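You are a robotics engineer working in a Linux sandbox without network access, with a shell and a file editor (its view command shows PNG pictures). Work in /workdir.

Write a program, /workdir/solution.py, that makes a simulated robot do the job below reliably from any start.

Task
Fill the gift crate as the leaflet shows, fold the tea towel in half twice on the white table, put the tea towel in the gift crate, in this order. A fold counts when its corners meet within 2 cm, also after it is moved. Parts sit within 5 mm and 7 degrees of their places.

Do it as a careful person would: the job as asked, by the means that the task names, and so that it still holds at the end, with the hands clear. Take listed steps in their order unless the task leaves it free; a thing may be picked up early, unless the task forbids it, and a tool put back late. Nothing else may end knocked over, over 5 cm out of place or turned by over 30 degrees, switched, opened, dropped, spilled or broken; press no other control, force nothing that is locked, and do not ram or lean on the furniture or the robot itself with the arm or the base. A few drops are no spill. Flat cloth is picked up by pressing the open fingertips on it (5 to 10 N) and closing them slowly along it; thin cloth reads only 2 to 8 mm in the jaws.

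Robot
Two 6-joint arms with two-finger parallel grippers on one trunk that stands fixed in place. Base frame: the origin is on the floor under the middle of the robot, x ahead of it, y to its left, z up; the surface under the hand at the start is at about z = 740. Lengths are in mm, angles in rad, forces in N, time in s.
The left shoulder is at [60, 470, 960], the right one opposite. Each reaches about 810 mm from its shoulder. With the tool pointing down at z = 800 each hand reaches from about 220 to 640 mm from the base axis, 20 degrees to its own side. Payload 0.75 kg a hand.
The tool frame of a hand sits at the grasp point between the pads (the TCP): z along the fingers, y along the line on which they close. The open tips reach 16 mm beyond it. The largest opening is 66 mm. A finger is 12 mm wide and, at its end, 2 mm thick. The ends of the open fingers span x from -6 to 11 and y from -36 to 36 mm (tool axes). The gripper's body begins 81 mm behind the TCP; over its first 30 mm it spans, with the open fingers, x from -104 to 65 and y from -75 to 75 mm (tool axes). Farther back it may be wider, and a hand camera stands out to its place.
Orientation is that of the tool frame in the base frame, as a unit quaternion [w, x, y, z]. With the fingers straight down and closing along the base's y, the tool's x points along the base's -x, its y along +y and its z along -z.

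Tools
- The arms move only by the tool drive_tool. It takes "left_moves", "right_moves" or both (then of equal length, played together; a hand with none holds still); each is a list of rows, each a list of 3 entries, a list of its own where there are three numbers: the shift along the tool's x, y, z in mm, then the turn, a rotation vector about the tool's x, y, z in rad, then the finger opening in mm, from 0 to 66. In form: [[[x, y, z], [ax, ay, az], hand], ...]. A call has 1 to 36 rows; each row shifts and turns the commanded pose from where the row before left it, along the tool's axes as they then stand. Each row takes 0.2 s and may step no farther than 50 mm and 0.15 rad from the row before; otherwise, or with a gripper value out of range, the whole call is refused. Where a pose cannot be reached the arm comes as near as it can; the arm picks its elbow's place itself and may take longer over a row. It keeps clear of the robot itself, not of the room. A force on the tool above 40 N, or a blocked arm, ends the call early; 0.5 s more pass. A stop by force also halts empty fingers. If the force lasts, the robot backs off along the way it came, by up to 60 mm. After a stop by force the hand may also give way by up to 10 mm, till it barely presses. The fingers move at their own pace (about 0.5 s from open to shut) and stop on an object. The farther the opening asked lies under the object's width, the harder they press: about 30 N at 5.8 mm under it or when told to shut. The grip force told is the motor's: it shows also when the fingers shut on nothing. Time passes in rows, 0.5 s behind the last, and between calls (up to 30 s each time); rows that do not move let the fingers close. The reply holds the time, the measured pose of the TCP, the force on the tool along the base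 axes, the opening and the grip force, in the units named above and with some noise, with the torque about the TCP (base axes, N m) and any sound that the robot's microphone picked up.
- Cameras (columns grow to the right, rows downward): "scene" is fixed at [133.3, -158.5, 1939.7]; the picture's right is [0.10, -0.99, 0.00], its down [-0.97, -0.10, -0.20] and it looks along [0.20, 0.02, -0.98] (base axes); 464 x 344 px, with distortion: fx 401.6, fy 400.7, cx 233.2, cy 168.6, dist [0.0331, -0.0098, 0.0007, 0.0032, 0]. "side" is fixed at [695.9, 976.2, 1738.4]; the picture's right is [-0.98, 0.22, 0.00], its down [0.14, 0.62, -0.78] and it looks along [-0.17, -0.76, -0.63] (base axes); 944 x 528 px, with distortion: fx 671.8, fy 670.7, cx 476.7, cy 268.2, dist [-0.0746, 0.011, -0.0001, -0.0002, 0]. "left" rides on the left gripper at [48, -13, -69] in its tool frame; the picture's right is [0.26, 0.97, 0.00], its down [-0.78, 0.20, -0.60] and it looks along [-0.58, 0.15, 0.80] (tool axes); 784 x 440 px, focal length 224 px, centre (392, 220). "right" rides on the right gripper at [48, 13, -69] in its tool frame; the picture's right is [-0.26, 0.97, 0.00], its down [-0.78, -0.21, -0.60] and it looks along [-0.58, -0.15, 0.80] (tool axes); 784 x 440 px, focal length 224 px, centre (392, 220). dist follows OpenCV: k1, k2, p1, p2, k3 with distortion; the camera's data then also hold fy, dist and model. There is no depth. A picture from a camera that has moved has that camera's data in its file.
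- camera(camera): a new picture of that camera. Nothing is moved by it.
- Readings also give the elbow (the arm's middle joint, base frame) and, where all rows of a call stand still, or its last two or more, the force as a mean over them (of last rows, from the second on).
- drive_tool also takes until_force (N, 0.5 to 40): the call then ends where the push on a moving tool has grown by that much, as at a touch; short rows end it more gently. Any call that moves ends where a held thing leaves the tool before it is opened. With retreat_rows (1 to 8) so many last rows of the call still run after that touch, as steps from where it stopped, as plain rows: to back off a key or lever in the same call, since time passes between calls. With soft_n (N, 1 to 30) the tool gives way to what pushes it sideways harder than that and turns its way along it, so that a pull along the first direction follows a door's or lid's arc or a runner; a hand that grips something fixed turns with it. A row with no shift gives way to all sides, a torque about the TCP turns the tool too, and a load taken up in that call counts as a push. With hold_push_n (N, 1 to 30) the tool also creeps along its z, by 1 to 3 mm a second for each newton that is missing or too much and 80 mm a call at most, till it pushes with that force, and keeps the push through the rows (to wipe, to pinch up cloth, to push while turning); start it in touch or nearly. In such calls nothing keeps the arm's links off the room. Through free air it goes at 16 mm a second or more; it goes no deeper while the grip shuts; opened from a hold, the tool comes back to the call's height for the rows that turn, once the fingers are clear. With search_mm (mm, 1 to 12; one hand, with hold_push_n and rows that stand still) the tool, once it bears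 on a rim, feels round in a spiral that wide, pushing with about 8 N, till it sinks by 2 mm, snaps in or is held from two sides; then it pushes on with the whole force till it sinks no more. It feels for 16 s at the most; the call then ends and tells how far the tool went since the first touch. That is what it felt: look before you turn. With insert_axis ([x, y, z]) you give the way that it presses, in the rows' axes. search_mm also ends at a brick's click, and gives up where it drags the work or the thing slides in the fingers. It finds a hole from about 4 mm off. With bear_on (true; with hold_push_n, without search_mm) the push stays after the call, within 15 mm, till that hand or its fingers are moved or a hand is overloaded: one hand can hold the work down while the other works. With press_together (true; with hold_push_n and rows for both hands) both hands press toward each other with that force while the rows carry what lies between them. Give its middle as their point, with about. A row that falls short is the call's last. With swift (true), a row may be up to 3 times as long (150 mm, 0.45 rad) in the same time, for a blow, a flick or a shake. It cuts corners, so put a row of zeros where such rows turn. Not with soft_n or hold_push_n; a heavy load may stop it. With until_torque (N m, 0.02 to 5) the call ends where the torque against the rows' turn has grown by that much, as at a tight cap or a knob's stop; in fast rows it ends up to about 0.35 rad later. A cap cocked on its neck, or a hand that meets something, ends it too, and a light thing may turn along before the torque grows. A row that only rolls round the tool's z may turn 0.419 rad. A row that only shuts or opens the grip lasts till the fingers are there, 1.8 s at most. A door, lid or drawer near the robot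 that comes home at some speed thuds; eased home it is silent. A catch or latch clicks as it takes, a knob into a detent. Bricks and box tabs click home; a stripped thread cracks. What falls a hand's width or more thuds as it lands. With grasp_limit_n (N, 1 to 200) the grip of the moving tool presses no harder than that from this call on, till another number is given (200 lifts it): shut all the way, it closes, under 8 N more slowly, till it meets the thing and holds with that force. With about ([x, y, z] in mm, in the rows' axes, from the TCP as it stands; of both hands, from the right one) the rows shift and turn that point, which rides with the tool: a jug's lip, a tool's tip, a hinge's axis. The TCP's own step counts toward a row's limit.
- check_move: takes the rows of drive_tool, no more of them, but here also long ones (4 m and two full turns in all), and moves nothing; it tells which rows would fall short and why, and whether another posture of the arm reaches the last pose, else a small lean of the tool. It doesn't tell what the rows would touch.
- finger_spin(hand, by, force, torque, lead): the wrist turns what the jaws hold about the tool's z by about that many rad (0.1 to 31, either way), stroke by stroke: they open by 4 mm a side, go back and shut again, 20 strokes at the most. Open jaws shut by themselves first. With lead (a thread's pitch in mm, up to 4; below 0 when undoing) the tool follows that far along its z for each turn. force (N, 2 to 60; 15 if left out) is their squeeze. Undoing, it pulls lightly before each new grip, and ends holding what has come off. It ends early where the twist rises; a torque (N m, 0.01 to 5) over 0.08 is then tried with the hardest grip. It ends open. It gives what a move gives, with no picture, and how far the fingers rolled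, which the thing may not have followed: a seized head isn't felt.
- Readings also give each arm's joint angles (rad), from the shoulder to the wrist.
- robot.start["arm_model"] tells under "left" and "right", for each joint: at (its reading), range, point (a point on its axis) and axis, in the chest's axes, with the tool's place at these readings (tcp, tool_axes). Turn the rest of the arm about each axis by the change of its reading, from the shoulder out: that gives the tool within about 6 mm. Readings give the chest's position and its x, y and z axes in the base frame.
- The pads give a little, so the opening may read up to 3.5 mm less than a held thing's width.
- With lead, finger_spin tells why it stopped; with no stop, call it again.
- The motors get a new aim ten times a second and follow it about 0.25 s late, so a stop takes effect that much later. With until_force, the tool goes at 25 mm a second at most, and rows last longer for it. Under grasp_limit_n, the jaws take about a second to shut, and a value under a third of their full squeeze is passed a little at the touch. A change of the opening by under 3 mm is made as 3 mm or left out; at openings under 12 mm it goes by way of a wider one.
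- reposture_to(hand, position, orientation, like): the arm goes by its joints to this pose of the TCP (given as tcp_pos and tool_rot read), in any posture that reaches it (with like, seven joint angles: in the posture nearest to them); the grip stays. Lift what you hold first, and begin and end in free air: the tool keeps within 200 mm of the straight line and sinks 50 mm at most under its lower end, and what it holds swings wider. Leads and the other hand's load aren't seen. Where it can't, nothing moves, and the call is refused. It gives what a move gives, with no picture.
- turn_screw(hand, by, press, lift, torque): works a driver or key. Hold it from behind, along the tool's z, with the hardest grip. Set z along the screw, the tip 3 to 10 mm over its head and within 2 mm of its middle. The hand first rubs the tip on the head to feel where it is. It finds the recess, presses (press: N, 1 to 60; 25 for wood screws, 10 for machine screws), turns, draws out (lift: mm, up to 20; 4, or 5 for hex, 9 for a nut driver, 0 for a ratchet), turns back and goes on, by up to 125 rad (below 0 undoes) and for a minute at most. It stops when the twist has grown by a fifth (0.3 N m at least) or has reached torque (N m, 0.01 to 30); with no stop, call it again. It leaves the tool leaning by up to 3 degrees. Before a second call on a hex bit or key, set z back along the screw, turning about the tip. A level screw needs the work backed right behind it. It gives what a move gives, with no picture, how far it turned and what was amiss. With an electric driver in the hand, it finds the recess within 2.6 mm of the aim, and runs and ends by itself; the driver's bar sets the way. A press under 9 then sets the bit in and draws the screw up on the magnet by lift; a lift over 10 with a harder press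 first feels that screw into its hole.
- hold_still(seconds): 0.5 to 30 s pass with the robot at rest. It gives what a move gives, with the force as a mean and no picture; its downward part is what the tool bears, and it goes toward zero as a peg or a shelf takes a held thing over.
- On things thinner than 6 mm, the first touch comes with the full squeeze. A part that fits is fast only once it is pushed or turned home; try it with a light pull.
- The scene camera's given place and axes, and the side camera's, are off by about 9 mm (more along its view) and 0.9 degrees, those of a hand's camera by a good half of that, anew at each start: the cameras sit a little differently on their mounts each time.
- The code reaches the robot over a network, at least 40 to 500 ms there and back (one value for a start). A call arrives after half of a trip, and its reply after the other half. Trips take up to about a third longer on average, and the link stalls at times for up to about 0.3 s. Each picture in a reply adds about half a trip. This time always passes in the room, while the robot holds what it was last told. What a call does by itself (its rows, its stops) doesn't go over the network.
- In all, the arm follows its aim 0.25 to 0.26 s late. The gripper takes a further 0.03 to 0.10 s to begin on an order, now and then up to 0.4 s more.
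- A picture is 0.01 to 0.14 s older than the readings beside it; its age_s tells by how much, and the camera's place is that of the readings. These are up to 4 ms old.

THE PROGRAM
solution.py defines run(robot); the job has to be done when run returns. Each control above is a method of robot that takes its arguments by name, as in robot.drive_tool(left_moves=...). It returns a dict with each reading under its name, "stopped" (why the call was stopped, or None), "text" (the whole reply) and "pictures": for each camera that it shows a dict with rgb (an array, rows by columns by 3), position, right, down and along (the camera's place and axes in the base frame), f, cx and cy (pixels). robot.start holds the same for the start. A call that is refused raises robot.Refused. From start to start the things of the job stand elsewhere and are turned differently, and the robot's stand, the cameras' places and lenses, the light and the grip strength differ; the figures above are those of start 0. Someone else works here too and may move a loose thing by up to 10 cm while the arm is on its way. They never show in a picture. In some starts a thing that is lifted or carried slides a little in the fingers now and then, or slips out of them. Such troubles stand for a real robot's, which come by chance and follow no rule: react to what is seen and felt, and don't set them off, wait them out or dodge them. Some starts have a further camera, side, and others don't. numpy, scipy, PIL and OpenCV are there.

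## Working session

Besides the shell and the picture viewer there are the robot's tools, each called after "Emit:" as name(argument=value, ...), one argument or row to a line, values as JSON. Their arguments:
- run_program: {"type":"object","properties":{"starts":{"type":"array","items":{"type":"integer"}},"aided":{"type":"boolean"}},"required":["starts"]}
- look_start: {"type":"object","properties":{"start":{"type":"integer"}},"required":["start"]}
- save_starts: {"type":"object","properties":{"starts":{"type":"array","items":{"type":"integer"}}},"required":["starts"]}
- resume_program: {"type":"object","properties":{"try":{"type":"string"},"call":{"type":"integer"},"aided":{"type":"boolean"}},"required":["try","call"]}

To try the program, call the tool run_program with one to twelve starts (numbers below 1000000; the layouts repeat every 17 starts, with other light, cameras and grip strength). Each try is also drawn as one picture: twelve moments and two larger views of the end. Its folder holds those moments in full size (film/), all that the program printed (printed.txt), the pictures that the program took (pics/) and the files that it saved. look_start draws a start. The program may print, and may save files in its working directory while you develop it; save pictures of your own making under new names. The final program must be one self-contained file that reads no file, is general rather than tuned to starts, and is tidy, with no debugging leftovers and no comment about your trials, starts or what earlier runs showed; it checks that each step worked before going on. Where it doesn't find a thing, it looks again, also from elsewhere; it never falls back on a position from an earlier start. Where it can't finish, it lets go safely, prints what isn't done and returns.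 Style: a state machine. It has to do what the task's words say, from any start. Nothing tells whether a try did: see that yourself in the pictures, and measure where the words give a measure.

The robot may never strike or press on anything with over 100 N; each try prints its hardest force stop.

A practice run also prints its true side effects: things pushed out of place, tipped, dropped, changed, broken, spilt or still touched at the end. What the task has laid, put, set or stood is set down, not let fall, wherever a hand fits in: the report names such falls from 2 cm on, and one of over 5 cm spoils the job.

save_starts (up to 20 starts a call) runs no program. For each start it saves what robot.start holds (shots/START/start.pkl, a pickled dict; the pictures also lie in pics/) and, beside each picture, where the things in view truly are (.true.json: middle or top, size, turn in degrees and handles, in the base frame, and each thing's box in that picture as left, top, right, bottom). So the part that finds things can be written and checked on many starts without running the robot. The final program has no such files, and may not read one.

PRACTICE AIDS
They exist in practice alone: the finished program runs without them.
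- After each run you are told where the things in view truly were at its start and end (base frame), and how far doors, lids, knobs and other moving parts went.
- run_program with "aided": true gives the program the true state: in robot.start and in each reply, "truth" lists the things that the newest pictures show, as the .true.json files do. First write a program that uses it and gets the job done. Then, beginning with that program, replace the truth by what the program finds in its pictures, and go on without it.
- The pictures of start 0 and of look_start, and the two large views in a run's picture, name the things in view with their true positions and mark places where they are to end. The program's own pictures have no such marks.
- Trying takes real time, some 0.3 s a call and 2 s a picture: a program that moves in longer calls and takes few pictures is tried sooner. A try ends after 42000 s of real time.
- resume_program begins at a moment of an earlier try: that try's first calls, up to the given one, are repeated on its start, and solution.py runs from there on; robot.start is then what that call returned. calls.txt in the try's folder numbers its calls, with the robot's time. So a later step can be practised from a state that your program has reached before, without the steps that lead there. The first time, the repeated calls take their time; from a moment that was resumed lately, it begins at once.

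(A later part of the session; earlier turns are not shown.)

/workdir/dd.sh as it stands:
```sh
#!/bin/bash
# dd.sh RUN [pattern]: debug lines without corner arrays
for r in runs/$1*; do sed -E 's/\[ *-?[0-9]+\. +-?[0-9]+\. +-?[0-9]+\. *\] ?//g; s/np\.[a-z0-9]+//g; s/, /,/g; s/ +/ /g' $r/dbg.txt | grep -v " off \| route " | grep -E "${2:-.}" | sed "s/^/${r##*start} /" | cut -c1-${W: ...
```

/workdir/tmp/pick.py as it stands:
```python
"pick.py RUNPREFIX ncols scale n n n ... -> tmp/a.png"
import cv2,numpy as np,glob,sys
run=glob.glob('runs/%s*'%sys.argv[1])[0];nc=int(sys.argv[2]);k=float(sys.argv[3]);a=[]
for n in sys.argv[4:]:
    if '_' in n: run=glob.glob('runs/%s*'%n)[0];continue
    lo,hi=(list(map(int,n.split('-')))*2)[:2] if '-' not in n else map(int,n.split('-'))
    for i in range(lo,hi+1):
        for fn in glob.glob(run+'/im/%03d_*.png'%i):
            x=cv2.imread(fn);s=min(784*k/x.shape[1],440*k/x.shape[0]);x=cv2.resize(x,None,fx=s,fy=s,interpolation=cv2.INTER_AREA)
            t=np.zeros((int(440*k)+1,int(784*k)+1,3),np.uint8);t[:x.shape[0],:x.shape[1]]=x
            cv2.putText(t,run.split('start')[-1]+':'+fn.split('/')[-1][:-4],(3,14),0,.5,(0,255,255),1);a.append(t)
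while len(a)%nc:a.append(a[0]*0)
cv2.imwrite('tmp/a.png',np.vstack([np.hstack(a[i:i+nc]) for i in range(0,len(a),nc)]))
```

```bash
cd /workdir && sed -n 521,1000p src/i_towel.py
```

```text
            if caught:
                break
            height = max(height - 130 * (caught is None), 330)
        else:
            raise Trouble("the fingers do not catch it")
        self.draw(self.abreast(x, y, 330, min(norm(tips(holder) - tips(taker)) - 25, DIAGONAL - 95)), step=35)
        self.span = self.stretch(DIAGONAL - 55) - 15
        if self.span > TOWEL_LENGTH - 30 and (taker is self.right or self.swaps > 1):
            return State.TAKE_EDGE
        return self.pass_to(taker, x, y, 280)

    def let_down(self, y, hanging):
        """Let the end of the towel down in front of the table."""
        gap_x = max(-110, 180 - self.site[0])
        for x, z, step, rest in ((0, 45, 32, 0), (gap_x, 40, 14, 4), (gap_x, -45, 20, 0)):
            left, right = self.abreast(x, y, hanging + z)
            left[0] = max(left[0], 180 + 90 * ramp(left[1], 300, 400))  # clear of its own shoulder
            self.draw([left, right], step=step, rest=rest)

    def lay(self, y, hanging):
        """Draw the towel over the table's edge, so that its end trails flat. Gives a view from above."""
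        far = self.farthest(0.8 * hanging, y)
        height = hanging * (math.sqrt(0.02 + 1.35 * (1 - far / hanging)) - 0.14)
        self.let_down(y, hanging)
        self.draw(self.abreast(20, y, height), self.abreast(far, y, height), step=22)
        for _ in range(3):
            view = self.bench.look()
            lack = self.site[0] - np.percentile(self.patch(view)[:, 0], 0.2)
            dbg('  laid', far, height, lack)  # DEV
            if lack < 20 or height > hanging - 70:
                break
            height += min(lack, 45)
            self.draw(self.abreast(far, y, height), step=15)
        return view

    def find_end(self, view):
        """Find the corners of the end that trails over the table. Tells whether they lie flat."""
        x = np.percentile(self.patch(view)[:, 0], 3)
        seen = [self.corner_in(view, corner) for corner in edge(vec(x, *self.site[1:]), TOWEL_WIDTH)]
        (left, left_clear), (right, right_clear) = seen
        if left_clear and not right_clear:
            right = Corner(left.tip + TOWEL_WIDTH * toward(heading(left.inward) - math.pi / 4), EX)
        elif right_clear and not left_clear:
            left = Corner(right.tip + TOWEL_WIDTH * toward(heading(right.inward) + math.pi / 4), EX)
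        self.corners = squared(left, right)
        return lie_flat(self.corners)

    def take_edge(self):
        """Held along its diagonal, the towel trails its other two corners over the table. Pinch the right one."""
        y = self.span / 2 - 130
        points = self.patch(self.lay(y, TOWEL_WIDTH * TOWEL_LENGTH / DIAGONAL))
        inward = unit((1, 0.4, 0))
        peak = Corner(points[(points @ inward).argmin()], inward)
        self.draw([vec(tips(self.left)[0], self.site[1] + 175, TABLE + 45), tips(self.right)])
        self.release(self.left)
        for extra in (0, 6, 12):
            peak = self.find_corner(self.left, Corner(peak.tip, inward), 60)
            yaws = heading(peak.inward) + vec(-135, -45, 45, 135) * DEG
            self.pinch({self.left: Pinch(peak.tip + (33 + extra) * peak.inward, yaws, 34 + extra)})
            if self.left in self.yaws:
                break
        else:
            raise Trouble("the fingers do not catch it")
        self.yaws = {self.left: max(-1.6, self.yaws[self.left] - 0.8), self.right: 0.9}
        self.draw([at_height(tips(arm), TABLE + 200) for arm in self.bench.arms], self.abreast(100, 0, TOWEL_LENGTH - 10, 205))
        self.span = self.stretch(TOWEL_WIDTH - 30) - 10
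        return State.SPREAD if self.span > TOWEL_WIDTH - 85 else self.hang_again()

    def hang_again(self):
        """The towel is twisted or held by a long edge: let it hang from the left hand's corner alone."""
        self.hangs += 1
        if self.hangs > 3:
            raise Trouble("it does not lie flat")
        self.draw(self.abreast(80, 0, TOWEL_LENGTH - 20), step=35)
        self.swaps, self.flips, self.pinches = 0, 0, {}
        return self.pass_to(self.left, 80, 0, 330)

    def pass_to(self, keeper, x, y, height):
        """Raise the hand that keeps the towel, and let the other one go."""
        other, slope = self.bench.other(keeper), self.span / 2.2 * unit((0, 1, keeper.outward))
        self.draw([self.site + (x, y, height) + side * slope for side in (1, -1)], step=35)
        self.release(other)
        self.bench.withdraw(other, vec(0, 120 * other.outward, 40), 40)
        return State.TAKE_DIAGONAL

    def spread(self):
        """Lay the towel's lower end down. Unless all four corners are fit for the fold, take it by that end next."""
        if self.find_end(self.lay(0, TOWEL_LENGTH - 45)) and self.pinches:
            return State.FIRST_FOLD
        left, right = (corner.tip for corner in self.corners)
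        self.flips += 1
        if self.flips > 3 or abs(norm(left - right) - TOWEL_WIDTH + 30) > 70 or (left + right)[0] / 2 > self.site[0] + 120:
            return self.hang_again()
        far = self.farthest(240, 0)
        self.draw(self.abreast(far, 0, 70), self.abreast(far - 35, 0, 22))
        self.release(*self.bench.arms)
        return State.TAKE_END

    def take_corners(self, corners, pinches):
        """Pinch the two corners of an edge, with a wider bite where that fails, and note how they are held."""
        for extra in (0, 3, 6):
            todo = {}
            for arm, corner, pinch in zip(self.bench.arms, corners, pinches):
                if arm not in self.yaws:
                    self.pinches[arm] = widened(pinch, extra)
                    todo[arm] = at_corner(self.find_corner(arm, corner, 60) if extra else corner, self.pinches[arm])
            self.pinch(todo)
            for arm in todo.keys() & self.yaws.keys():
                self.pinches[arm] = self.pinches[arm]._replace(yaws=self.pinches[arm].yaws + (self.yaws[arm] - todo[arm].yaws))
            if len(self.yaws) == 2:
                self.span = norm(tips(self.left) - tips(self.right))
                return
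        raise Trouble("the fingers do not catch it")

    def meeting(self, corners, short=0.0):
        """The pinches that put the held corners on these, or `short` of them."""
        shift = short * unit(corners[0].inward + corners[1].inward)
        return {arm: at_corner(corner._replace(tip=corner.tip + shift), self.pinches[arm])
                for arm, corner in zip(self.bench.arms, corners)}

    def take_end(self):
        """Pinch the near corners, placed by their checks, and lift the towel by them."""
        views, corners = zip(*map(self.view_corner, self.bench.arms, self.corners))
        corners, options = squared(*corners), []
        for begins in itertools.product((6, 24), (12, 30)):
            doubts, found = zip(*(checked_corner(*each, 2, 7) for each in zip(views, corners, end_stripes(begins))))
            options.append((np.mean(doubts), vec(*begins), found, doubts))
        doubt, self.stripes, found, doubts = cheapest(options)
        dbg('  checks', self.stripes, vec(*doubts), sorted(round(o[0], 2) for o in options)[1], *[(a.tip - b.tip)[:2].round() for a, b in zip(found, corners)], 'true', *[(min(own(), key=lambda c: norm(c - f.tip)) - f.tip).round() for f in found])  # DEV
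        flat = lie_flat(corners) and max(doubts) < 0.3 + 0.1 * self.flips
        return self.lift_end(squared(*found) if flat else corners, flat)

    def lift_end(self, corners, flat):
        self.take_corners(corners, FLAT_PINCHES)
        if not flat:
            self.pinches = {}
        self.draw(self.abreast(90, 0, 250), self.abreast(80, 0, TOWEL_LENGTH), step=32)
        return State.SPREAD

    def follow_corners(self, patterns=(None, None)):
        """Look with both hands at the corners that lie under them. Gives how far the left one has moved."""
        before, found = self.corners, []
        for arm, corner, stripes in zip(self.bench.arms, before, patterns):
            view = self.bench.look(arm)
            close, clear = self.corner_in(view, corner, 22)
            doubt, checked = (1, None) if stripes is None else checked_corner(view, corner, stripes, 2, 16)
            if checked: dbg('  checks', arm.side, doubt, 'true', (min(own(), key=lambda c: norm(c - checked.tip)) - checked.tip).round())  # DEV
            found.append(checked if doubt < 0.3 else close if clear else corner)
        self.corners = squared(*found)
        return self.corners[0].tip - before[0].tip

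    def measure_fold(self, size):
        """See from above that the folded towel has its size, and where it lies."""
        self.bench.park()
        middle, sides, angle = cv2.minAreaRect(self.patch(self.bench.look())[:, :2].astype(np.float32))
        dbg('FOLDED', np.round(sorted(sides)), *own(), stack())  # DEV
        if abs(np.subtract(sorted(sides), size) - 5).max() > 28:
            raise Trouble("the fold is not even")
        yaw = heading(self.place[:3, 0])
        self.place = level((*middle, TABLE), yaw + wrap(angle * DEG - yaw, math.pi / 2))

    def over(self, short, height):
        """Where the hands are on their way to the corners that lie."""
        return [pinch.point + height * UP for pinch in self.meeting(self.corners, short).values()]

    def first_fold(self):
        behind = (tips(self.left) - self.over(0, 0)[0])[0]
        self.draw(self.over(min(behind, 165), 125), self.over(60, 55), step=18)
        self.hover(self.aim(self.meeting(self.corners, 18)), 32)
        self.follow_corners(end_stripes(self.stripes + (0, STRIPE)))
        # The cloth gathers between the hands, so they aim a little wide.
        across = unit(self.corners[0].tip - self.corners[1].tip)
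        pinches = self.meeting([corner._replace(tip=corner.tip + out * across) for corner, out in zip(self.corners, (7, -5))], 3)
        self.unpinch(pinches, dangling=True)
        dbg('F1 unpinched', stack())  # DEV
        self.pat({arm: [pinch.point + along * pinch.away for along in (5, 15, 25, 35)] for arm, pinch in pinches.items()})
        return State.CHECK_FIRST

    def check_first(self):
        """See that both corners lie flat on those below them. If not, lift them again."""
        bench, tops, even = self.bench, [], True
        for arm, corner, stripes in zip(bench.arms, self.corners, end_stripes(self.stripes)):
            bench.make_way(bench.other(arm), pose(corner.tip + 100 * UP), 450)
            view = self.look_down(arm, corner)
            doubt, top = checked_corner(view, corner, stripes, 6, 18)
            outline, _ = self.corner_in(view, corner, 40, 4)
            off = top.tip - corner.tip - 2 * arm.outward * EY
            dbg('CHECK1', arm.side, doubt, off[:2].round(), (outline.tip - corner.tip)[:2].round(), stack())  # DEV
            even &= doubt < 0.27 and norm(off) < 13 + self.refolds and norm(outline.tip - corner.tip) < 18 + self.refolds
            tops.append(top if doubt < 0.27 else corner._replace(tip=corner.tip + 12 * corner.inward))
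        even |= lenient(self)  # DEV
        if even:
            self.place = self.placed(TOWEL_LENGTH / 2)
            self.measure_fold((TOWEL_LENGTH / 2, TOWEL_WIDTH))
            return State.TURN_TOWEL
        self.refolds, self.flips = self.refolds + 1, 0
        if self.refolds > 3:
            raise Trouble("the corners do not meet")
        return self.lift_end(squared(*tops), False)

    def placed(self, depth):
        """The pose of the towel's middle, with x pointing from its corners to the last fold."""
        left, right = self.corners
        ahead = unit(left.inward + right.inward)
        return level((left.tip + right.tip + depth * ahead) / 2, heading(ahead))

    def find_edge(self, middle, width, facing):
        return squared(*(self.find_corner(arm, corner, 70) for arm, corner in zip(self.bench.arms, edge(middle, width, facing))))

    def turn_towel(self):
        """Give the folded towel a quarter turn on the table, so that its loose corners lie on the left."""
        pivot, middle = self.site + 130 * EX, vec(max(self.site[0] - 5, 278) + TOWEL_WIDTH / 2, self.site[1] - 40, TABLE)
        places = [self.place, level(pivot, -0.4), level(pivot, -1.1)]
        for _ in range(3):
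            self.shove([*places, level(middle, -1.63)], [vec(-70, 90, 4), vec(70, -90, 4)])
            self.corners = self.find_edge(middle - TOWEL_WIDTH / 2 * EX, TOWEL_LENGTH / 2, 1)
            places = [self.placed(TOWEL_WIDTH) @ level((0, 0, 0), -math.pi / 2)]
            if min(corner.tip[0] for corner in self.corners) > 255 and abs(heading(places[0][:3, 1])) < 0.25:
                break
        self.peels = 0
        return State.PEEL_CORNERS

    def corner_frame(self, facing):
        """A level frame at the left corner, with x pointing along the towel and away from the robot."""
        left, right = self.corners
        return level(left.tip, heading(facing * (left.inward + right.inward)))

    def peel_corners(self):
        """Lift both layers of the near edge, bring the left hand before the gap, and see that the table is bare there."""
        bench, left, right, frame = self.bench, self.left, self.right, self.corner_frame(1)
        ahead, out = frame[:3, 0], frame[:3, 1]
        if self.peels > 3:
            raise Trouble("the fingers do not catch both layers")
        pinch = at_corner(self.corners[0], widened(PEEL_PINCH, 2 * self.peels))
        self.peels += 1
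        bench.move(bench.aside(left))
        note(self, frame, 'FLAT', cams=[None])  # DEV
        self.pinch({right: pinch}, lift=15 * ahead + 30 * UP)
        if self.yaws:
            self.play(Path(right).line(tips_at(pinch.point + 30 * ahead + 55 * UP, downward(self.yaws[right], 0.5)), 12))
            beside = self.wedged(frame, (44, 20, 6), OPEN, -0.5)
            bench.go(left, shifted(beside, 30 * UP + 40 * out), OPEN)
            self.play(Path(left).line(shifted(beside, 4 * UP), 16).by(-10 * out, 5))
            bench.settle(left, tries=1)
            covered = bench.on_towel(bench.look(left), apply(frame, floor_plan((4, -30), (22, -10), 2.0, 2))).mean()
            note(self, frame, 'LIFTED', covered, cams=[None])  # DEV
            if covered < 0.4:
                return State.CLAMP_CORNERS
            self.drop_edge(frame)
        return self.peel_again()

    def drop_edge(self, frame):
        """Let the right hand lay the edge that it has peeled up back in its place."""
        arm, ahead = self.right, frame[:3, 0]
        low = shifted(arm.goal, -25 * ahead + (TABLE + 31 - apply(arm.goal, NIP)[2]) * UP)
        self.play(Path(arm).line(shifted(low, 5 * ahead + 16 * UP), 8).line(low, 8))
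        self.yaws = {}
        self.play(Path(arm).open(18).wait(2).by(-20 * low[:3, 2] - 6 * frame[:3, 1], 7).by(-70 * low[:3, 2], 25))

    def withdraw_left(self):
        """Draw the left hand's fingers out sideways, from between the layers or from under them. The upper one opens."""
        arm = self.left
        out, opening = -unit(at_height(arm.goal[:3, 2], 0)), max(arm.opening, 14)
        self.yaws.pop(arm, None)
        path = Path(arm).open(opening).line(shifted(arm.goal, max(opening - arm.width, 4) / 2 * UP), rows=2)
        path.line(reachable(arm, path.end, 38 * out), 6)
        self.play(path.line(reachable(arm, path.end, 40 * out + 50 * UP), 20))

    def peel_again(self):
        if tips(self.left)[2] < TABLE + 80:
            self.withdraw_left()
            self.bench.move(self.bench.aside(self.left))
        self.corners = squared(*(self.find_corner(self.right, corner, 70) for corner in self.corners))
        return State.PEEL_CORNERS

    def measure_clamp(self, frame):
        """How far the right hand's camera shows the corners to stick out of the left hand's fingers, or None."""
        view, grid = self.bench.peek(self.right, frame[:3, 3] + 20 * UP, 200, lean=0.5), floor_plan((-70, 0), (10, 70), 1.0, 0)
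        jaws = self.left.pose @ pose(TIP, SIDEWAYS.T)
        points = grid[self.bench.on_towel(view, apply(jaws, grid))]
        if len(points) > 9: dbg('  clamp', len(points), -np.percentile(points[:, 0], 1), -np.percentile(points[:, 1], 99), 'true', *[tuple((-c).round()) for c in apply(inv(jaws), own() + (3, -2, 0)) if norm(c) < 100])  # DEV
        if len(points) < 60:
            return None
        x, y = np.clip(np.percentile(abs(points[:, :2]), 99, axis=0), (18, 21), (42, 40))
        return vec(30 + 0.8 * (x - 28), -28 - 1.3 * (y - 26), 0)

    def clamp_corners(self):
        """Take the two loose corners by their faces, so that they cannot shift, and then pinch the fold."""
        left, right, frame = self.left, self.right, self.corner_frame(1)
        self.play(Path(left).line(self.wedged(frame, (44, CLAMP[1], 8), OPEN, -0.7), 10).by(4 * UP))
        self.drop_edge(frame)
        note(self, frame, 'DROPPED', cams=[left])  # DEV
        # The upper finger comes down from behind, so that it lays an edge that still stands up forward.
        path = Path(left)
        for roll in (0, 0.6):
            path.line(self.wedged(frame, (44, CLAMP[1], 12), OPEN, roll), 14)
        for opening, x, roll in ((52, 44, 0.6), (40, 44, 0.6), (30, 42, 0.6), (22, 38, 0.48), (17, 34, 0.36), (14, 30, 0.24),
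                                 (14, 27, 0.12), (14, CLAMP[0], 0), (0, CLAMP[0], 0)):
            path.open(opening).add(self.wedged(frame, (x, CLAMP[1], 12), opening, roll))
        self.play(path.wait(1))
        note(self, frame, 'CLAMPED', cams=[left])  # DEV
        self.bench.peek(right, apply(frame, (30, -50, 12)), 200, lean=0.15); dbg('OVER', frame[:2, 3], heading(frame[:3, 0]), self.stripes)  # DEV
        self.clamped = self.measure_clamp(frame) if left.width > CLOTH else None
        if self.clamped is None:
            return self.peel_again()
        self.yaws[left] = 0.0
        self.take_corners([None, self.find_corner(right, self.corners[1], 60)], [None, SPINE_PINCH])
        self.span = (tips(left) - tips(right)) @ frame[:3, 1]
        note(self, frame, 'SPINE', self.span, cams=[None])  # DEV
        return State.SECOND_FOLD

    def far_corners(self):
        view = self.bench.look()
        middle = vec(np.percentile(self.patch(view)[:, 0], 99), (tips(self.left) + tips(self.right))[1] / 2, TABLE)
        return squared(*(self.corner_in(view, corner, 50)[0] for corner in edge(middle, TOWEL_LENGTH / 2, -1)))

    def turn_over(self, facing, bite, *stops, step=12.0):
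        """Carry the held edge through stops: how far short of the corners, how high, and how far the left hand has rolled."""
        left, right, frame = self.left, self.right, self.corner_frame(facing)
        paths, y = [Path(left), Path(right)], self.clamped[1] - (facing < 0) * 2
        for short, height, roll in stops:
            T = self.wedged(frame, ((self.clamped[0] + short) * facing, y, height), 0, roll)
            point = apply(frame, ((bite + short) * facing, y - self.span, height))
            offers = {left: [(left.strain(T), T)], right: self.hold_poses(right, point, self.yaws[right], paths[1].end, 0.3)}
            glide(paths, self.choose(offers, [path.end for path in paths], 4), step)
        self.play(*paths)
        return frame

    def set_edge(self, bite):
        frame = self.turn_over(-1, bite, (0, 17, math.pi), step=7)
        self.bench.settle(*self.bench.arms, tries=1)
        note(self, frame, 'set', cams=[None])  # DEV
        return frame

    def second_fold(self):
        """Draw the towel nearer, which shows how much of it the right hand has taken in, and fold it away from the robot."""
        bench, right = self.bench, self.right
        frame = self.turn_over(1, SPINE_PINCH.point[0], (-15, 45, 0.25), (max(-42, 248 - self.corners[0].tip[0]), 112, 0.9))
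        note(self, frame, 'RAISED', cams=[self.left])  # DEV
        self.corners = self.far_corners()
        dbg('F2 dist', [round(norm((c.tip - tips(a))[:2])) for a, c in zip(self.bench.arms, self.corners)])  # DEV
        bite = np.clip(252 - norm((self.corners[1].tip - tips(right))[:2]), 22, 55)
        frame = self.turn_over(-1, bite, (115, 108, 1.7), (52, 62, 2.5), (16, 28, 3.0))
        self.follow_corners()
        note(self, frame, 'HOVER', cams=[None])  # DEV
        frame = self.set_edge(bite)
        if norm(self.follow_corners()) > 4:  # the lower half may slide ahead as the upper one comes down
            with contextlib.suppress(Trouble):
                frame = self.set_edge(bite)
                self.follow_corners()
        note(self, frame, 'SET', self.corners[0].tip - frame[:3, 3], cams=[None])  # DEV
        # The right hand pushes the roll in its fingers over, and pats it flat while the left one still holds the corners.
        ahead, (loose, spine) = frame[:3, 0], self.corners
        self.yaws.pop(right)
        self.play(Path(right).by(-4 * UP).open(30).by(10 * ahead, 7).by(18 * ahead + 14 * UP, 9).by(55 * UP, 20))
        self.pat({right: [spine.tip + along * ahead + 25 * spine.inward for along in range(-60, -10, 12)]})
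        self.withdraw_left()
        note(self, frame, 'LEFT OFF', cams=[self.left])  # DEV
        self.place = self.placed(TOWEL_WIDTH / 2)
        second_pat(self, frame)  # DEV
        return State.CHECK_SECOND

    def check_stack(self, arm, height):
        """See that the top one of the folded towel's four corners lies flat and leaves little of the others to be seen."""
        corner = Corner(apply(self.place, (-TOWEL_WIDTH / 4, -TOWEL_LENGTH / 4, 0)), self.place[:3, :3] @ unit((1, 1, 0)))
        view = self.look_down(arm, corner)
        outline = self.corner_in(view, corner, 45, height - 4)[0]._replace(inward=corner.inward)
        doubt, top = checked_corner(view, outline._replace(tip=outline.tip + 10 * corner.inward), self.stripes + STRIPE, height, 18)
        dbg('CHECK2', doubt, 'top', apply(inv(self.place), top.tip)[:2].round(), 'outline', apply(inv(self.place), outline.tip)[:2].round(), round(outline.blunt), 'ref', apply(inv(self.place), self.corners[0].tip)[:2].round(), 'true', *layers(self.place), stack())  # DEV
        self.uneven = doubt > 0.22 or norm(top.tip - outline.tip) > 15
        if lenient(self, self.uneven): return  # DEV
        if self.uneven and self.restarts < RESTARTS:
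            self.restarts += 1
            raise Trouble("the corners do not meet")

    def check_second(self):
        self.measure_fold((TOWEL_WIDTH / 2, TOWEL_LENGTH / 2))
        self.check_stack(self.left, 12)
        return State.TAKE_FOLDED

    def entry(self):
        """The way into the crate, and the towel's length along it if it is to fit."""
        crate = self.bench.crate
        turn = max(QUARTERS, key=lambda turn: -(crate @ turn)[1, 0])
        return (crate @ turn)[:3, 0], (TOWEL_LENGTH if abs(turn[0, 0]) > 0.5 else TOWEL_WIDTH) / 2

    def take_folded(self):
        """Take all four layers at the middle of the folded edge that is to go first."""
        bench, arm = self.bench, self.right
        bench.follow_crate()
        place, (way, length) = self.place, self.entry()
        self.leading, skew = (place[:3, 1], 0.3) if length > TOWEL_WIDTH / 2 else (place[:3, 0], 0)
        turn = wrap(heading(way) - heading(self.leading))
        if abs(turn) > 0.5:  # towed round such a bend, the layers would shift
            self.place = level(place[:3, 3], heading(place[:3, 0]) + turn)
            self.shove([place, self.place], [vec(-42, -72, 8), vec(42, 72, 8)])
            return State.CHECK_SECOND
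        brink = place[:3, 3] + length / 2 * self.leading
        points = bench.towel_points(bench.peek(arm, brink, 200, lean=0.2), near(pose(brink), 60), 1.0, TABLE + 5) - brink
        beyond = points[abs(points @ np.cross(UP, self.leading)) < 25] @ self.leading
        if len(beyond) < 300 or beyond.max() > 45:
            raise Trouble("it is not where it was")
        brink += np.percentile(beyond, 99) * self.leading
        dbg('  brink', brink.round(), np.percentile(beyond, 99))  # DEV
        away = rot(skew * UP) @ self.leading
        self.pinch({arm: Pinch(brink - FOURFOLD_BITE * self.leading, [heading(away) + math.pi / 2], 64, away, 3.0)})
        if not self.yaws:
            raise Trouble("the fingers do not catch it")
        return State.STOW

    def stow(self):
        """Tow the towel over the table and the crate's rim, so that its layers stay on each other."""
        bench, arm = self.bench, self.right
        way, length = self.entry()
        over_jars = way @ bench.crate[:3, 1] < -0.5
        middle = apply(bench.crate, COMPARTMENT + 14 * over_jars * EX)
        height, bar = (Crate.RIM + 23 * over_jars + length / 6) * UP, 0.65 * (length - FOURFOLD_BITE)
        skew, lean = self.yaws[arm] - heading(self.leading), math.acos(-arm.goal[2, 2])

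        # The towel follows the hand like a trailer, whose axle is to come in line before the crate.
        ends = [at_height(tips(arm), TABLE) - bar * self.leading, middle - 180 * way]
        axle = CubicHermiteSpline([0, 1], ends, norm(ends[1] - ends[0]) * np.array([self.leading, way]))
        for share in (0.15, 0.4, 0.7, 1):
            ahead = unit(axle(share, 1))
            self.yaws[arm] = heading(ahead) + skew
            self.draw([axle(share) + bar * ahead + min(1, 0.6 + share) * height], step=14, steady=lean)
            bench.look(arm); dbg('TOW', stack())  # DEV
        end = middle + (length / 2 - FOURFOLD_BITE + 6) * way
        self.draw([end - 14 * way + height], step=12, steady=lean)
        bench.look(arm); dbg('IN', *apply(inv(bench.crate), own()).round(), stack())  # DEV
        self.unpinch({arm: Pinch(end + (Crate.FLOOR + 4) * UP, [self.yaws[arm]], 40, way)})
        dbg('STOWED', *apply(inv(bench.crate), own()).round(), stack())  # DEV
        self.place = level(middle, heading(self.place[:3, 0]) + heading(way) - heading(self.leading))
        return State.CHECK_STOWED

    def check_stowed(self):
        """See that the towel lies in its compartment, with its corners still together."""
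        bench = self.bench
        bench.park()
        points = apply(inv(bench.crate), bench.towel_points(bench.look(), z=TABLE + 20))
        dbg('stowed', len(points), np.percentile(points, (1, 99), axis=0)[:, :2].round().tolist())  # DEV
        if len(points) < 300 or np.mean(abs(points[:, :2]).max(1) > Crate.INNER + 10) > 0.03:
            raise Trouble("it does not lie within the crate")
        self.check_stack(self.right, 18)
        again(self)  # DEV
        self.stowed = True
        return State.NEXT_PART

    def rescue_towel(self):
        """Put down what the hands still hold, and begin anew."""
        if tips(self.left)[2] < TABLE + 130 and self.left.goal[2, 2] > -0.8:
            self.withdraw_left()
        self.yaws = {arm: yaw for arm, yaw in self.yaws.items() if arm.width > CLOTH}
        for arm in self.bench.arms:
            if arm not in self.yaws:
                self.release(arm)
                self.bench.move(self.bench.aside(arm))
        if self.yaws:
            apart = 140 if len(self.yaws) > 1 else 1
            self.draw(*(self.abreast(x, -30, z, apart)[:len(self.yaws)] for x, z in ((170, 400), (150, 250), (40, 45))))
            self.release(*self.yaws)
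        return State.LIFT_TOWEL
```

```bash
cd /workdir && python tmp/pick.py 063_start403 2 0.9 718-726 063_start411 763-765 2>&1 | tail -3; W=250 ./dd.sh 063_start403 '\[(70[4-9]|71[0-9]|72[0-8]) ' | cut -c1-260
```

```text
403 [704 1061s] FLAT [65.9,65.9] (297,-5,1) (293,-2,4) (2,-6,3) (1,-6,1) left (-4,3,3) right (1,0,2)
403 [704 1061s] aim ('right',array([323., 39.,744.]),89,21)
403 [708 1070s] pressed (6.8,7.1,array([-7., 5., 0.]),11) 
403 [709 1072s] STOP stopped in row 3 (right hand): the held thing left the tool; the commanded pose is now the measured one
403 [712 1074s] lifted [2.9] 
403 [713 1076s] wedged [44 20 6] 0.48 1.15
403 [718 1081s] LIFTED 0.0 [65.9,2.9] (294,0,1) (290,3,5) (70,-8,81) (65,-3,64) left (-4,3,4) right (5,-5,17)
403 [718 1081s] == CLAMP_CORNERS
403 [718 1081s] wedged 0.45 1.29
403 [722 1088s] DROPPED [65.9,18.1] (294,0,1) (284,4,7) (42,-66,136) (32,11,11) left (-10,4,6) right (9,-77,125)
403 [722 1088s] wedged 0.39 1.11
403 [722 1088s] wedged 0.5 0.96
403 [722 1088s] wedged 0.54 0.94
403 [722 1088s] wedged 0.57 0.93
403 [722 1088s] wedged 0.6 0.92
403 [722 1088s] wedged 0.63 0.92
403 [722 1088s] wedged 0.65 0.93
403 [722 1088s] wedged 0.63 0.97
403 [722 1088s] wedged 0.62 1.01
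403 [722 1088s] wedged 0.6 1.04
403 [722 1088s] wedged 0.65 1.0
403 [724 1094s] CLAMPED [1.7,18.1] (294,0,1) (283,4,7) (42,-67,136) (7,8,23) left (-11,4,6) right (34,-75,113)
403 [726 1096s] OVER [283.86 68.58] -0.02 [24. 12.]
403 [728 1098s] clamp 292 27.0 -33.0 true ((20.0),(-32.0),(9.0)) ((1.0),(-33.0),(-21.0))
```

View /workdir/tmp/a.png

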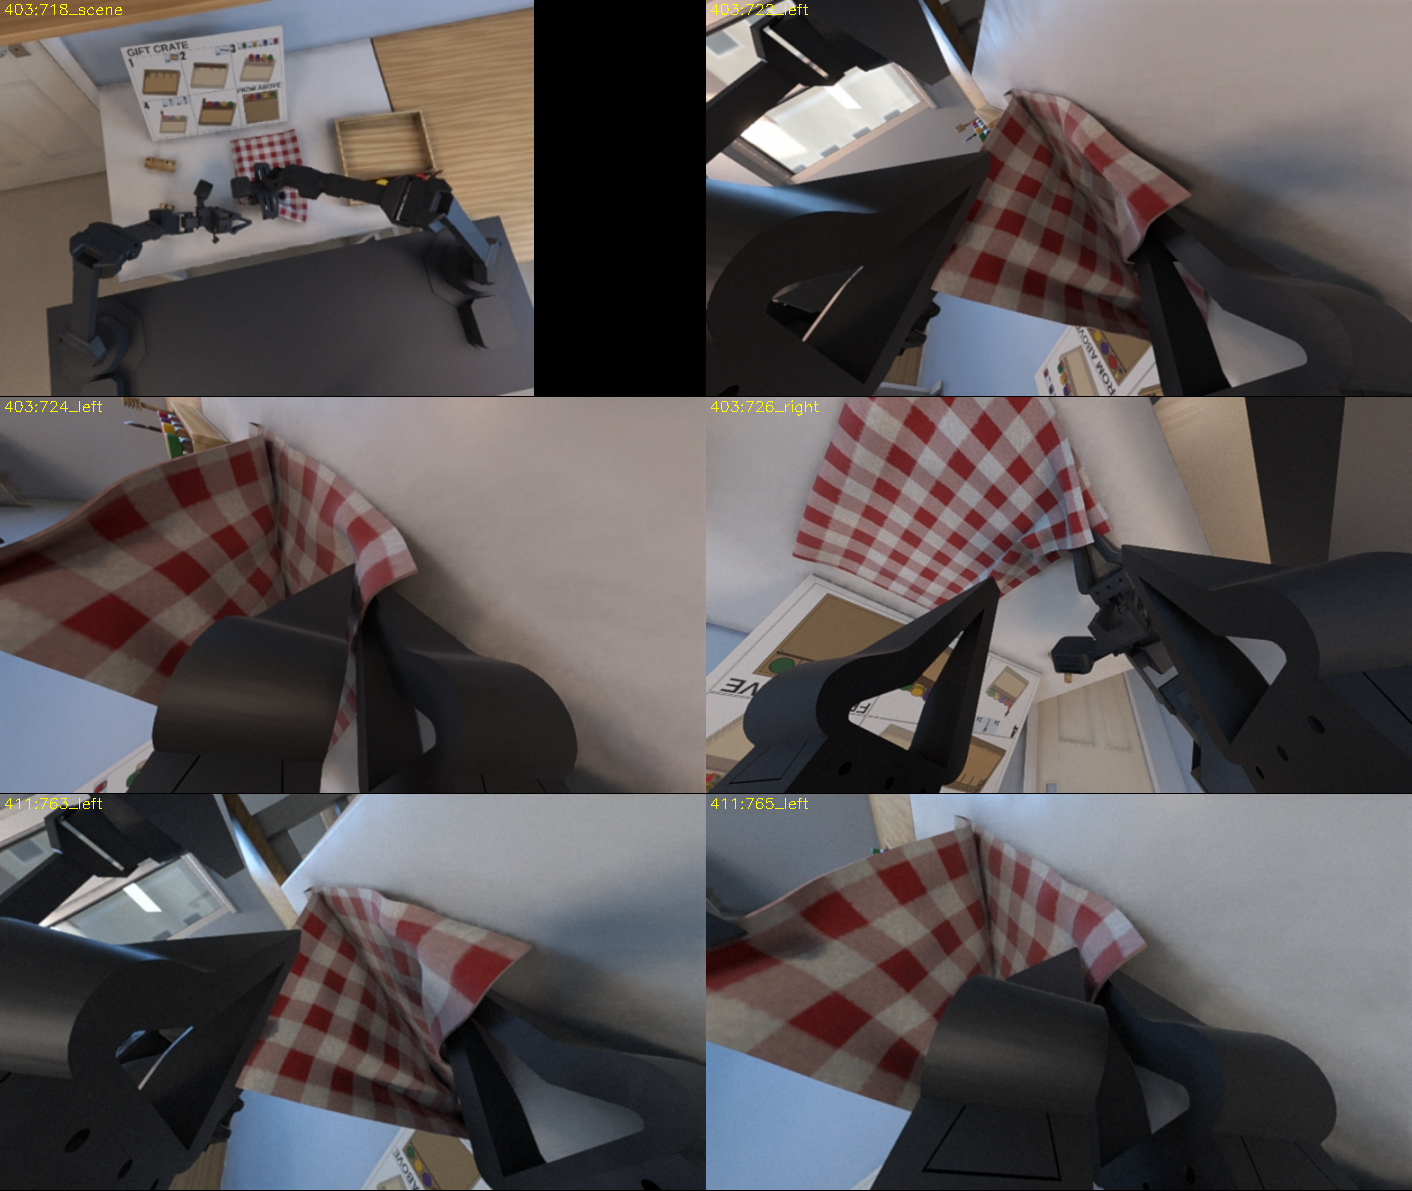

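```bash
cd /workdir && for r in "405 9[0-4][0-9]|950" "406 4[4-9][0-9]|5[0-4][0-9]" "415 4[3-8][0-9]" "414 4[4-9][0-9]"; do set -- $r; W=200 ./dd.sh 063_start$1 "\[($2) .*(checks|corner|F1|patted|CHECK1|==|laid|opened|lifted)" | cut -c1-200; echo; done
```

```text
405 [903 1395s] == SPREAD
405 [908 1407s] laid 281.0 172.0 -20.0
405 [908 1407s] corner None True [313. 138.] -40 8 true 
405 [908 1407s] corner None True [ 347. -144.] 46 7 true 
405 [910 1412s] == TAKE_END
405 [912 1414s] corner left True [306. 138.] -38 3 true 
405 [914 1416s] corner right True [ 344. -149.] 48 7 true 
405 [914 1416s] checks [24. 12.] [0.15 0.12] 0.29 [-1. -0.] [ 1. -1.] true 
405 [923 1427s] lifted [2.1,2.1] 
405 [924 1432s] == SPREAD
405 [929 1444s] laid 281.0 172.0 -35.0
405 [929 1444s] corner None True [345. 160.] -47 4 true 
405 [929 1444s] corner None True [ 332. -129.] 40 7 true 
405 [929 1444s] == FIRST_FOLD
405 [929 1444s] F1 order 1 2 3 0
405 [932 1450s] corner left True [345. 162.] -52 2 true 
405 [932 1450s] checks left 0.14 true 
405 [933 1450s] corner right False [ 333. -132.] 40 2 true 
405 [933 1450s] checks right 0.08 true 
405 [938 1458s] opened [ 4.9 1.1 4. -0.8 -0.6 0.1] [ 7.1 1.7 6.1 0.8 -0.9 0.5] [33,10,297,288,290,296]
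405 [941 1460s] F1 unpinched left (0,-12,3) right (31,0,2)
405 [944 1466s] patted 0.0 0.0 left (-2,-10,3) right (21,2,4)
405 [944 1466s] == CHECK_FIRST
405 [947 1472s] corner left True [343. 159.] -49 3 true 
405 [947 1472s] CHECK1 left 0.09 [ -4. -12.] [-1. -1.] left (-2,-10,3) right (21,2,4)
405 [950 1478s] corner right True [ 315. -136.] 38 2 true 
405 [950 1478s] CHECK1 right 0.1 [ 2. -1.] [-17. -2.] left (-2,-10,3) right (21,2,4)

406 [440 631s] laid 300.0 149.44 -17.0
406 [440 631s] corner None True [276. 167.] -41 11 true 
406 [440 631s] corner None True [ 270. -116.] 44 8 true 
406 [442 635s] == TAKE_END
406 [444 637s] corner left True [274. 174.] -45 8 true 
406 [446 639s] corner right True [ 264. -116.] 42 0 true 
406 [446 639s] checks [ 6. 12.] [0.08 0.1 ] 0.3 [-0. 3.] [-1. 1.] true 
406 [455 651s] lifted [2.3,2.2] 
406 [456 655s] == SPREAD
406 [461 667s] laid 300.0 149.44 -5.0
406 [461 667s] corner None True [274. 155.] -44 9 true 
406 [461 667s] corner None True [ 259. -129.] 42 8 true 
406 [461 667s] == FIRST_FOLD
406 [461 667s] F1 order 0 3 2 1
406 [464 672s] corner left True [275. 164.] -47 5 true 
406 [464 672s] checks left 0.1 true 
406 [465 672s] corner right True [ 257. -130.] 43 2 true 
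406 [465 672s] checks right 0.14 true 
406 [470 680s] opened [ 2.4 -1. 3.2 -0.2 -0.3 0.1] [ 5.4 1.4 4.2 0.5 -0.6 -0.3] [4,27,287,294,298,283]
406 [473 683s] F1 unpinched left (-2,-3,5) right (27,-12,0)
406 [476 689s] patted 0.0 0.0 left (-11,-2,6) right (15,-5,1)
406 [476 689s] == CHECK_FIRST
406 [479 694s] corner left True [269. 165.] -44 8 true 
406 [479 694s] CHECK1 left 0.08 [-6. 1.] [-6. 1.] left (-11,-2,6) right (15,-5,1)
406 [482 700s] corner right True [ 228. -121.] 33 3 true 
406 [482 700s] CHECK1 right 0.16 [-6. 6.] [-29. 8.] left (-11,-2,6) right (15,-5,1)
406 [492 714s] lifted [2.3,2.9] 
406 [493 718s] == SPREAD
406 [498 730s] laid 300.0 149.44 -44.0
406 [498 730s] corner None True [294. 106.] -38 3 true 
406 [498 730s] corner None True [ 326. -178.] 50 9 true 
406 [500 735s] == TAKE_END
406 [502 736s] corner left True [294. 108.] -38 2 true 
406 [504 738s] corner right True [ 322. -181.] 50 5 true 
406 [504 738s] checks [ 6. 30.] [0.09 0.12] 0.34 [-0. 2.] [1. 0.] true 
406 [513 750s] lifted [2.3,2.2] 
406 [514 755s] == SPREAD
406 [519 766s] laid 300.0 149.44 -17.0
406 [519 766s] corner None True [277. 153.] -41 9 true 
406 [519 766s] corner None True [ 270. -138.] 45 6 true 
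406 [519 766s] == FIRST_FOLD
406 [519 766s] F1 order 3 0 1 2
406 [522 772s] corner left True [275. 157.] -38 5 true 
406 [522 772s] checks left 0.08 true 
406 [523 772s] corner right True [ 265. -136.] 44 0 true 
406 [523 772s] checks right 0.11 true 
406 [528 780s] opened [ 1.8 -2.8 3.6 -0.4 -0.3 -0.1] [ 4.8 2.4 5.1 0.7 -0.6 0.4] [30,39,292,294,297,294]
406 [531 782s] F1 unpinched left (19,-5,3) right (37,-3,2)
406 [534 789s] patted 0.0 0.0 left (-3,-6,1) right (25,-2,3)
406 [534 789s] == CHECK_FIRST
406 [537 794s] corner left True [267. 158.] -44 5 true 
406 [537 794s] CHECK1 left 0.09 [-10. -6.] [-10. -2.] left (-3,-6,1) right (25,-2,3)
406 [540 800s] corner right True [ 240. -134.] 36 1 true 
406 [540 800s] CHECK1 right 0.08 [ 2. -1.] [-22. 0.] left (-3,-6,1) right (25,-2,3)
406 [542 803s] == TURN_TOWEL
406 [549 821s] corner left True [286. 65.] -47 1 true 

415 [430 702s] lifted [1.9] 
415 [434 711s] == SPREAD
415 [439 723s] laid 278.0 175.36 -14.91
415 [439 723s] corner None True [315. 82.] -40 8 true 
415 [439 723s] corner None True [ 338. -206.] 50 6 true 
415 [441 729s] == TAKE_END
415 [443 731s] corner left True [316. 87.] -43 4 true 
415 [445 733s] corner right True [ 337. -209.] 52 4 true 
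415 [445 733s] checks [ 6. 30.] [0.11 0.08] 0.33 [-1. 2.] [-1. 2.] true 
415 [454 747s] lifted [2.1,2.1] 
415 [455 752s] == SPREAD
415 [460 765s] laid 278.0 175.36 -23.0
415 [460 765s] corner None True [333. 101.] -39 9 true 
415 [460 765s] corner None True [ 325. -185.] 45 7 true 
415 [460 765s] == FIRST_FOLD
415 [460 765s] F1 order 3 0 1 2
415 [463 771s] corner left False [330. 108.] -44 6 true 
415 [463 771s] checks left 0.1 true 
415 [464 771s] corner right True [ 315. -185.] 41 3 true 
415 [464 771s] checks right 0.09 true 
415 [469 780s] opened [ 9.3 1.3 5.8 -0.9 -0.8 0.1] [ 4.9 1.4 5.3 0.7 -0.4 -0.5] [18,20,295,293,298,290]
415 [472 783s] F1 unpinched left (18,1,1) right (14,2,2)
415 [475 791s] patted 0.0 0.0 left (5,-4,2) right (4,4,2)
415 [475 791s] == CHECK_FIRST
415 [478 797s] corner left False [319. 106.] -43 7 true 
415 [478 797s] CHECK1 left 0.11 [ -1. -10.] [-13. -4.] left (5,-4,2) right (4,4,2)
415 [481 804s] corner right True [ 305. -186.] 38 5 true 
415 [481 804s] CHECK1 right 0.13 [-5. 5.] [-10. -1.] left (5,-4,2) right (4,4,2)
415 [483 808s] == TURN_TOWEL

414 [440 605s] lifted [2.1] 
414 [443 612s] == SPREAD
414 [448 624s] laid 278.0 175.36 -38.0
414 [448 624s] corner None True [340. 167.] -47 7 true 
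414 [448 624s] corner None True [ 375. -105.] 56 13 true 
414 [450 628s] == TAKE_END
414 [452 630s] corner left True [336. 168.] -43 3 true 
414 [454 632s] corner right True [ 378. -111.] 65 8 true 
414 [454 632s] checks [24. 12.] [0.11 0.07] 0.32 [0. 1.] [ 2. -5.] true 
414 [463 644s] lifted [2.3,2.3] 
414 [464 649s] == SPREAD
414 [469 661s] laid 278.0 175.36 -23.0
414 [469 661s] corner None True [344. 184.] -49 6 true 
414 [469 661s] corner None True [ 320. -108.] 42 6 true 
414 [469 661s] == FIRST_FOLD
414 [469 661s] F1 order 1 2 3 0
414 [472 667s] corner left False [342. 183.] -48 5 true 
414 [472 667s] checks left 0.11 true 
414 [473 667s] corner right True [ 317. -109.] 43 1 true 
414 [473 667s] checks right 0.12 true 
414 [478 675s] opened [ 3.6 -2.2 3.7 -0.3 -0.2 0.4] [ 5.3 1.7 5.6 0.9 -0.5 -0.1] [17,10,297,280,287,290]
414 [481 678s] F1 unpinched left (-3,-10,-1) right (12,8,1)
414 [484 685s] patted 0.0 0.0 left (-9,-11,-1) right (6,3,1)
414 [484 685s] == CHECK_FIRST
414 [487 690s] corner left True [344. 183.] -55 8 true 
414 [487 690s] CHECK1 left 0.16 [ -4. -11.] [2. 2.] left (-9,-11,-1) right (6,3,1)
414 [490 697s] corner right False [ 304. -107.] 34 6 true 
414 [490 697s] CHECK1 right 0.12 [-5. 5.] [-12. 4.] left (-9,-11,-1) right (6,3,1)
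414 [492 701s] == TURN_TOWEL
414 [499 718s] corner left True [299. 83.] -42 2 true 
```

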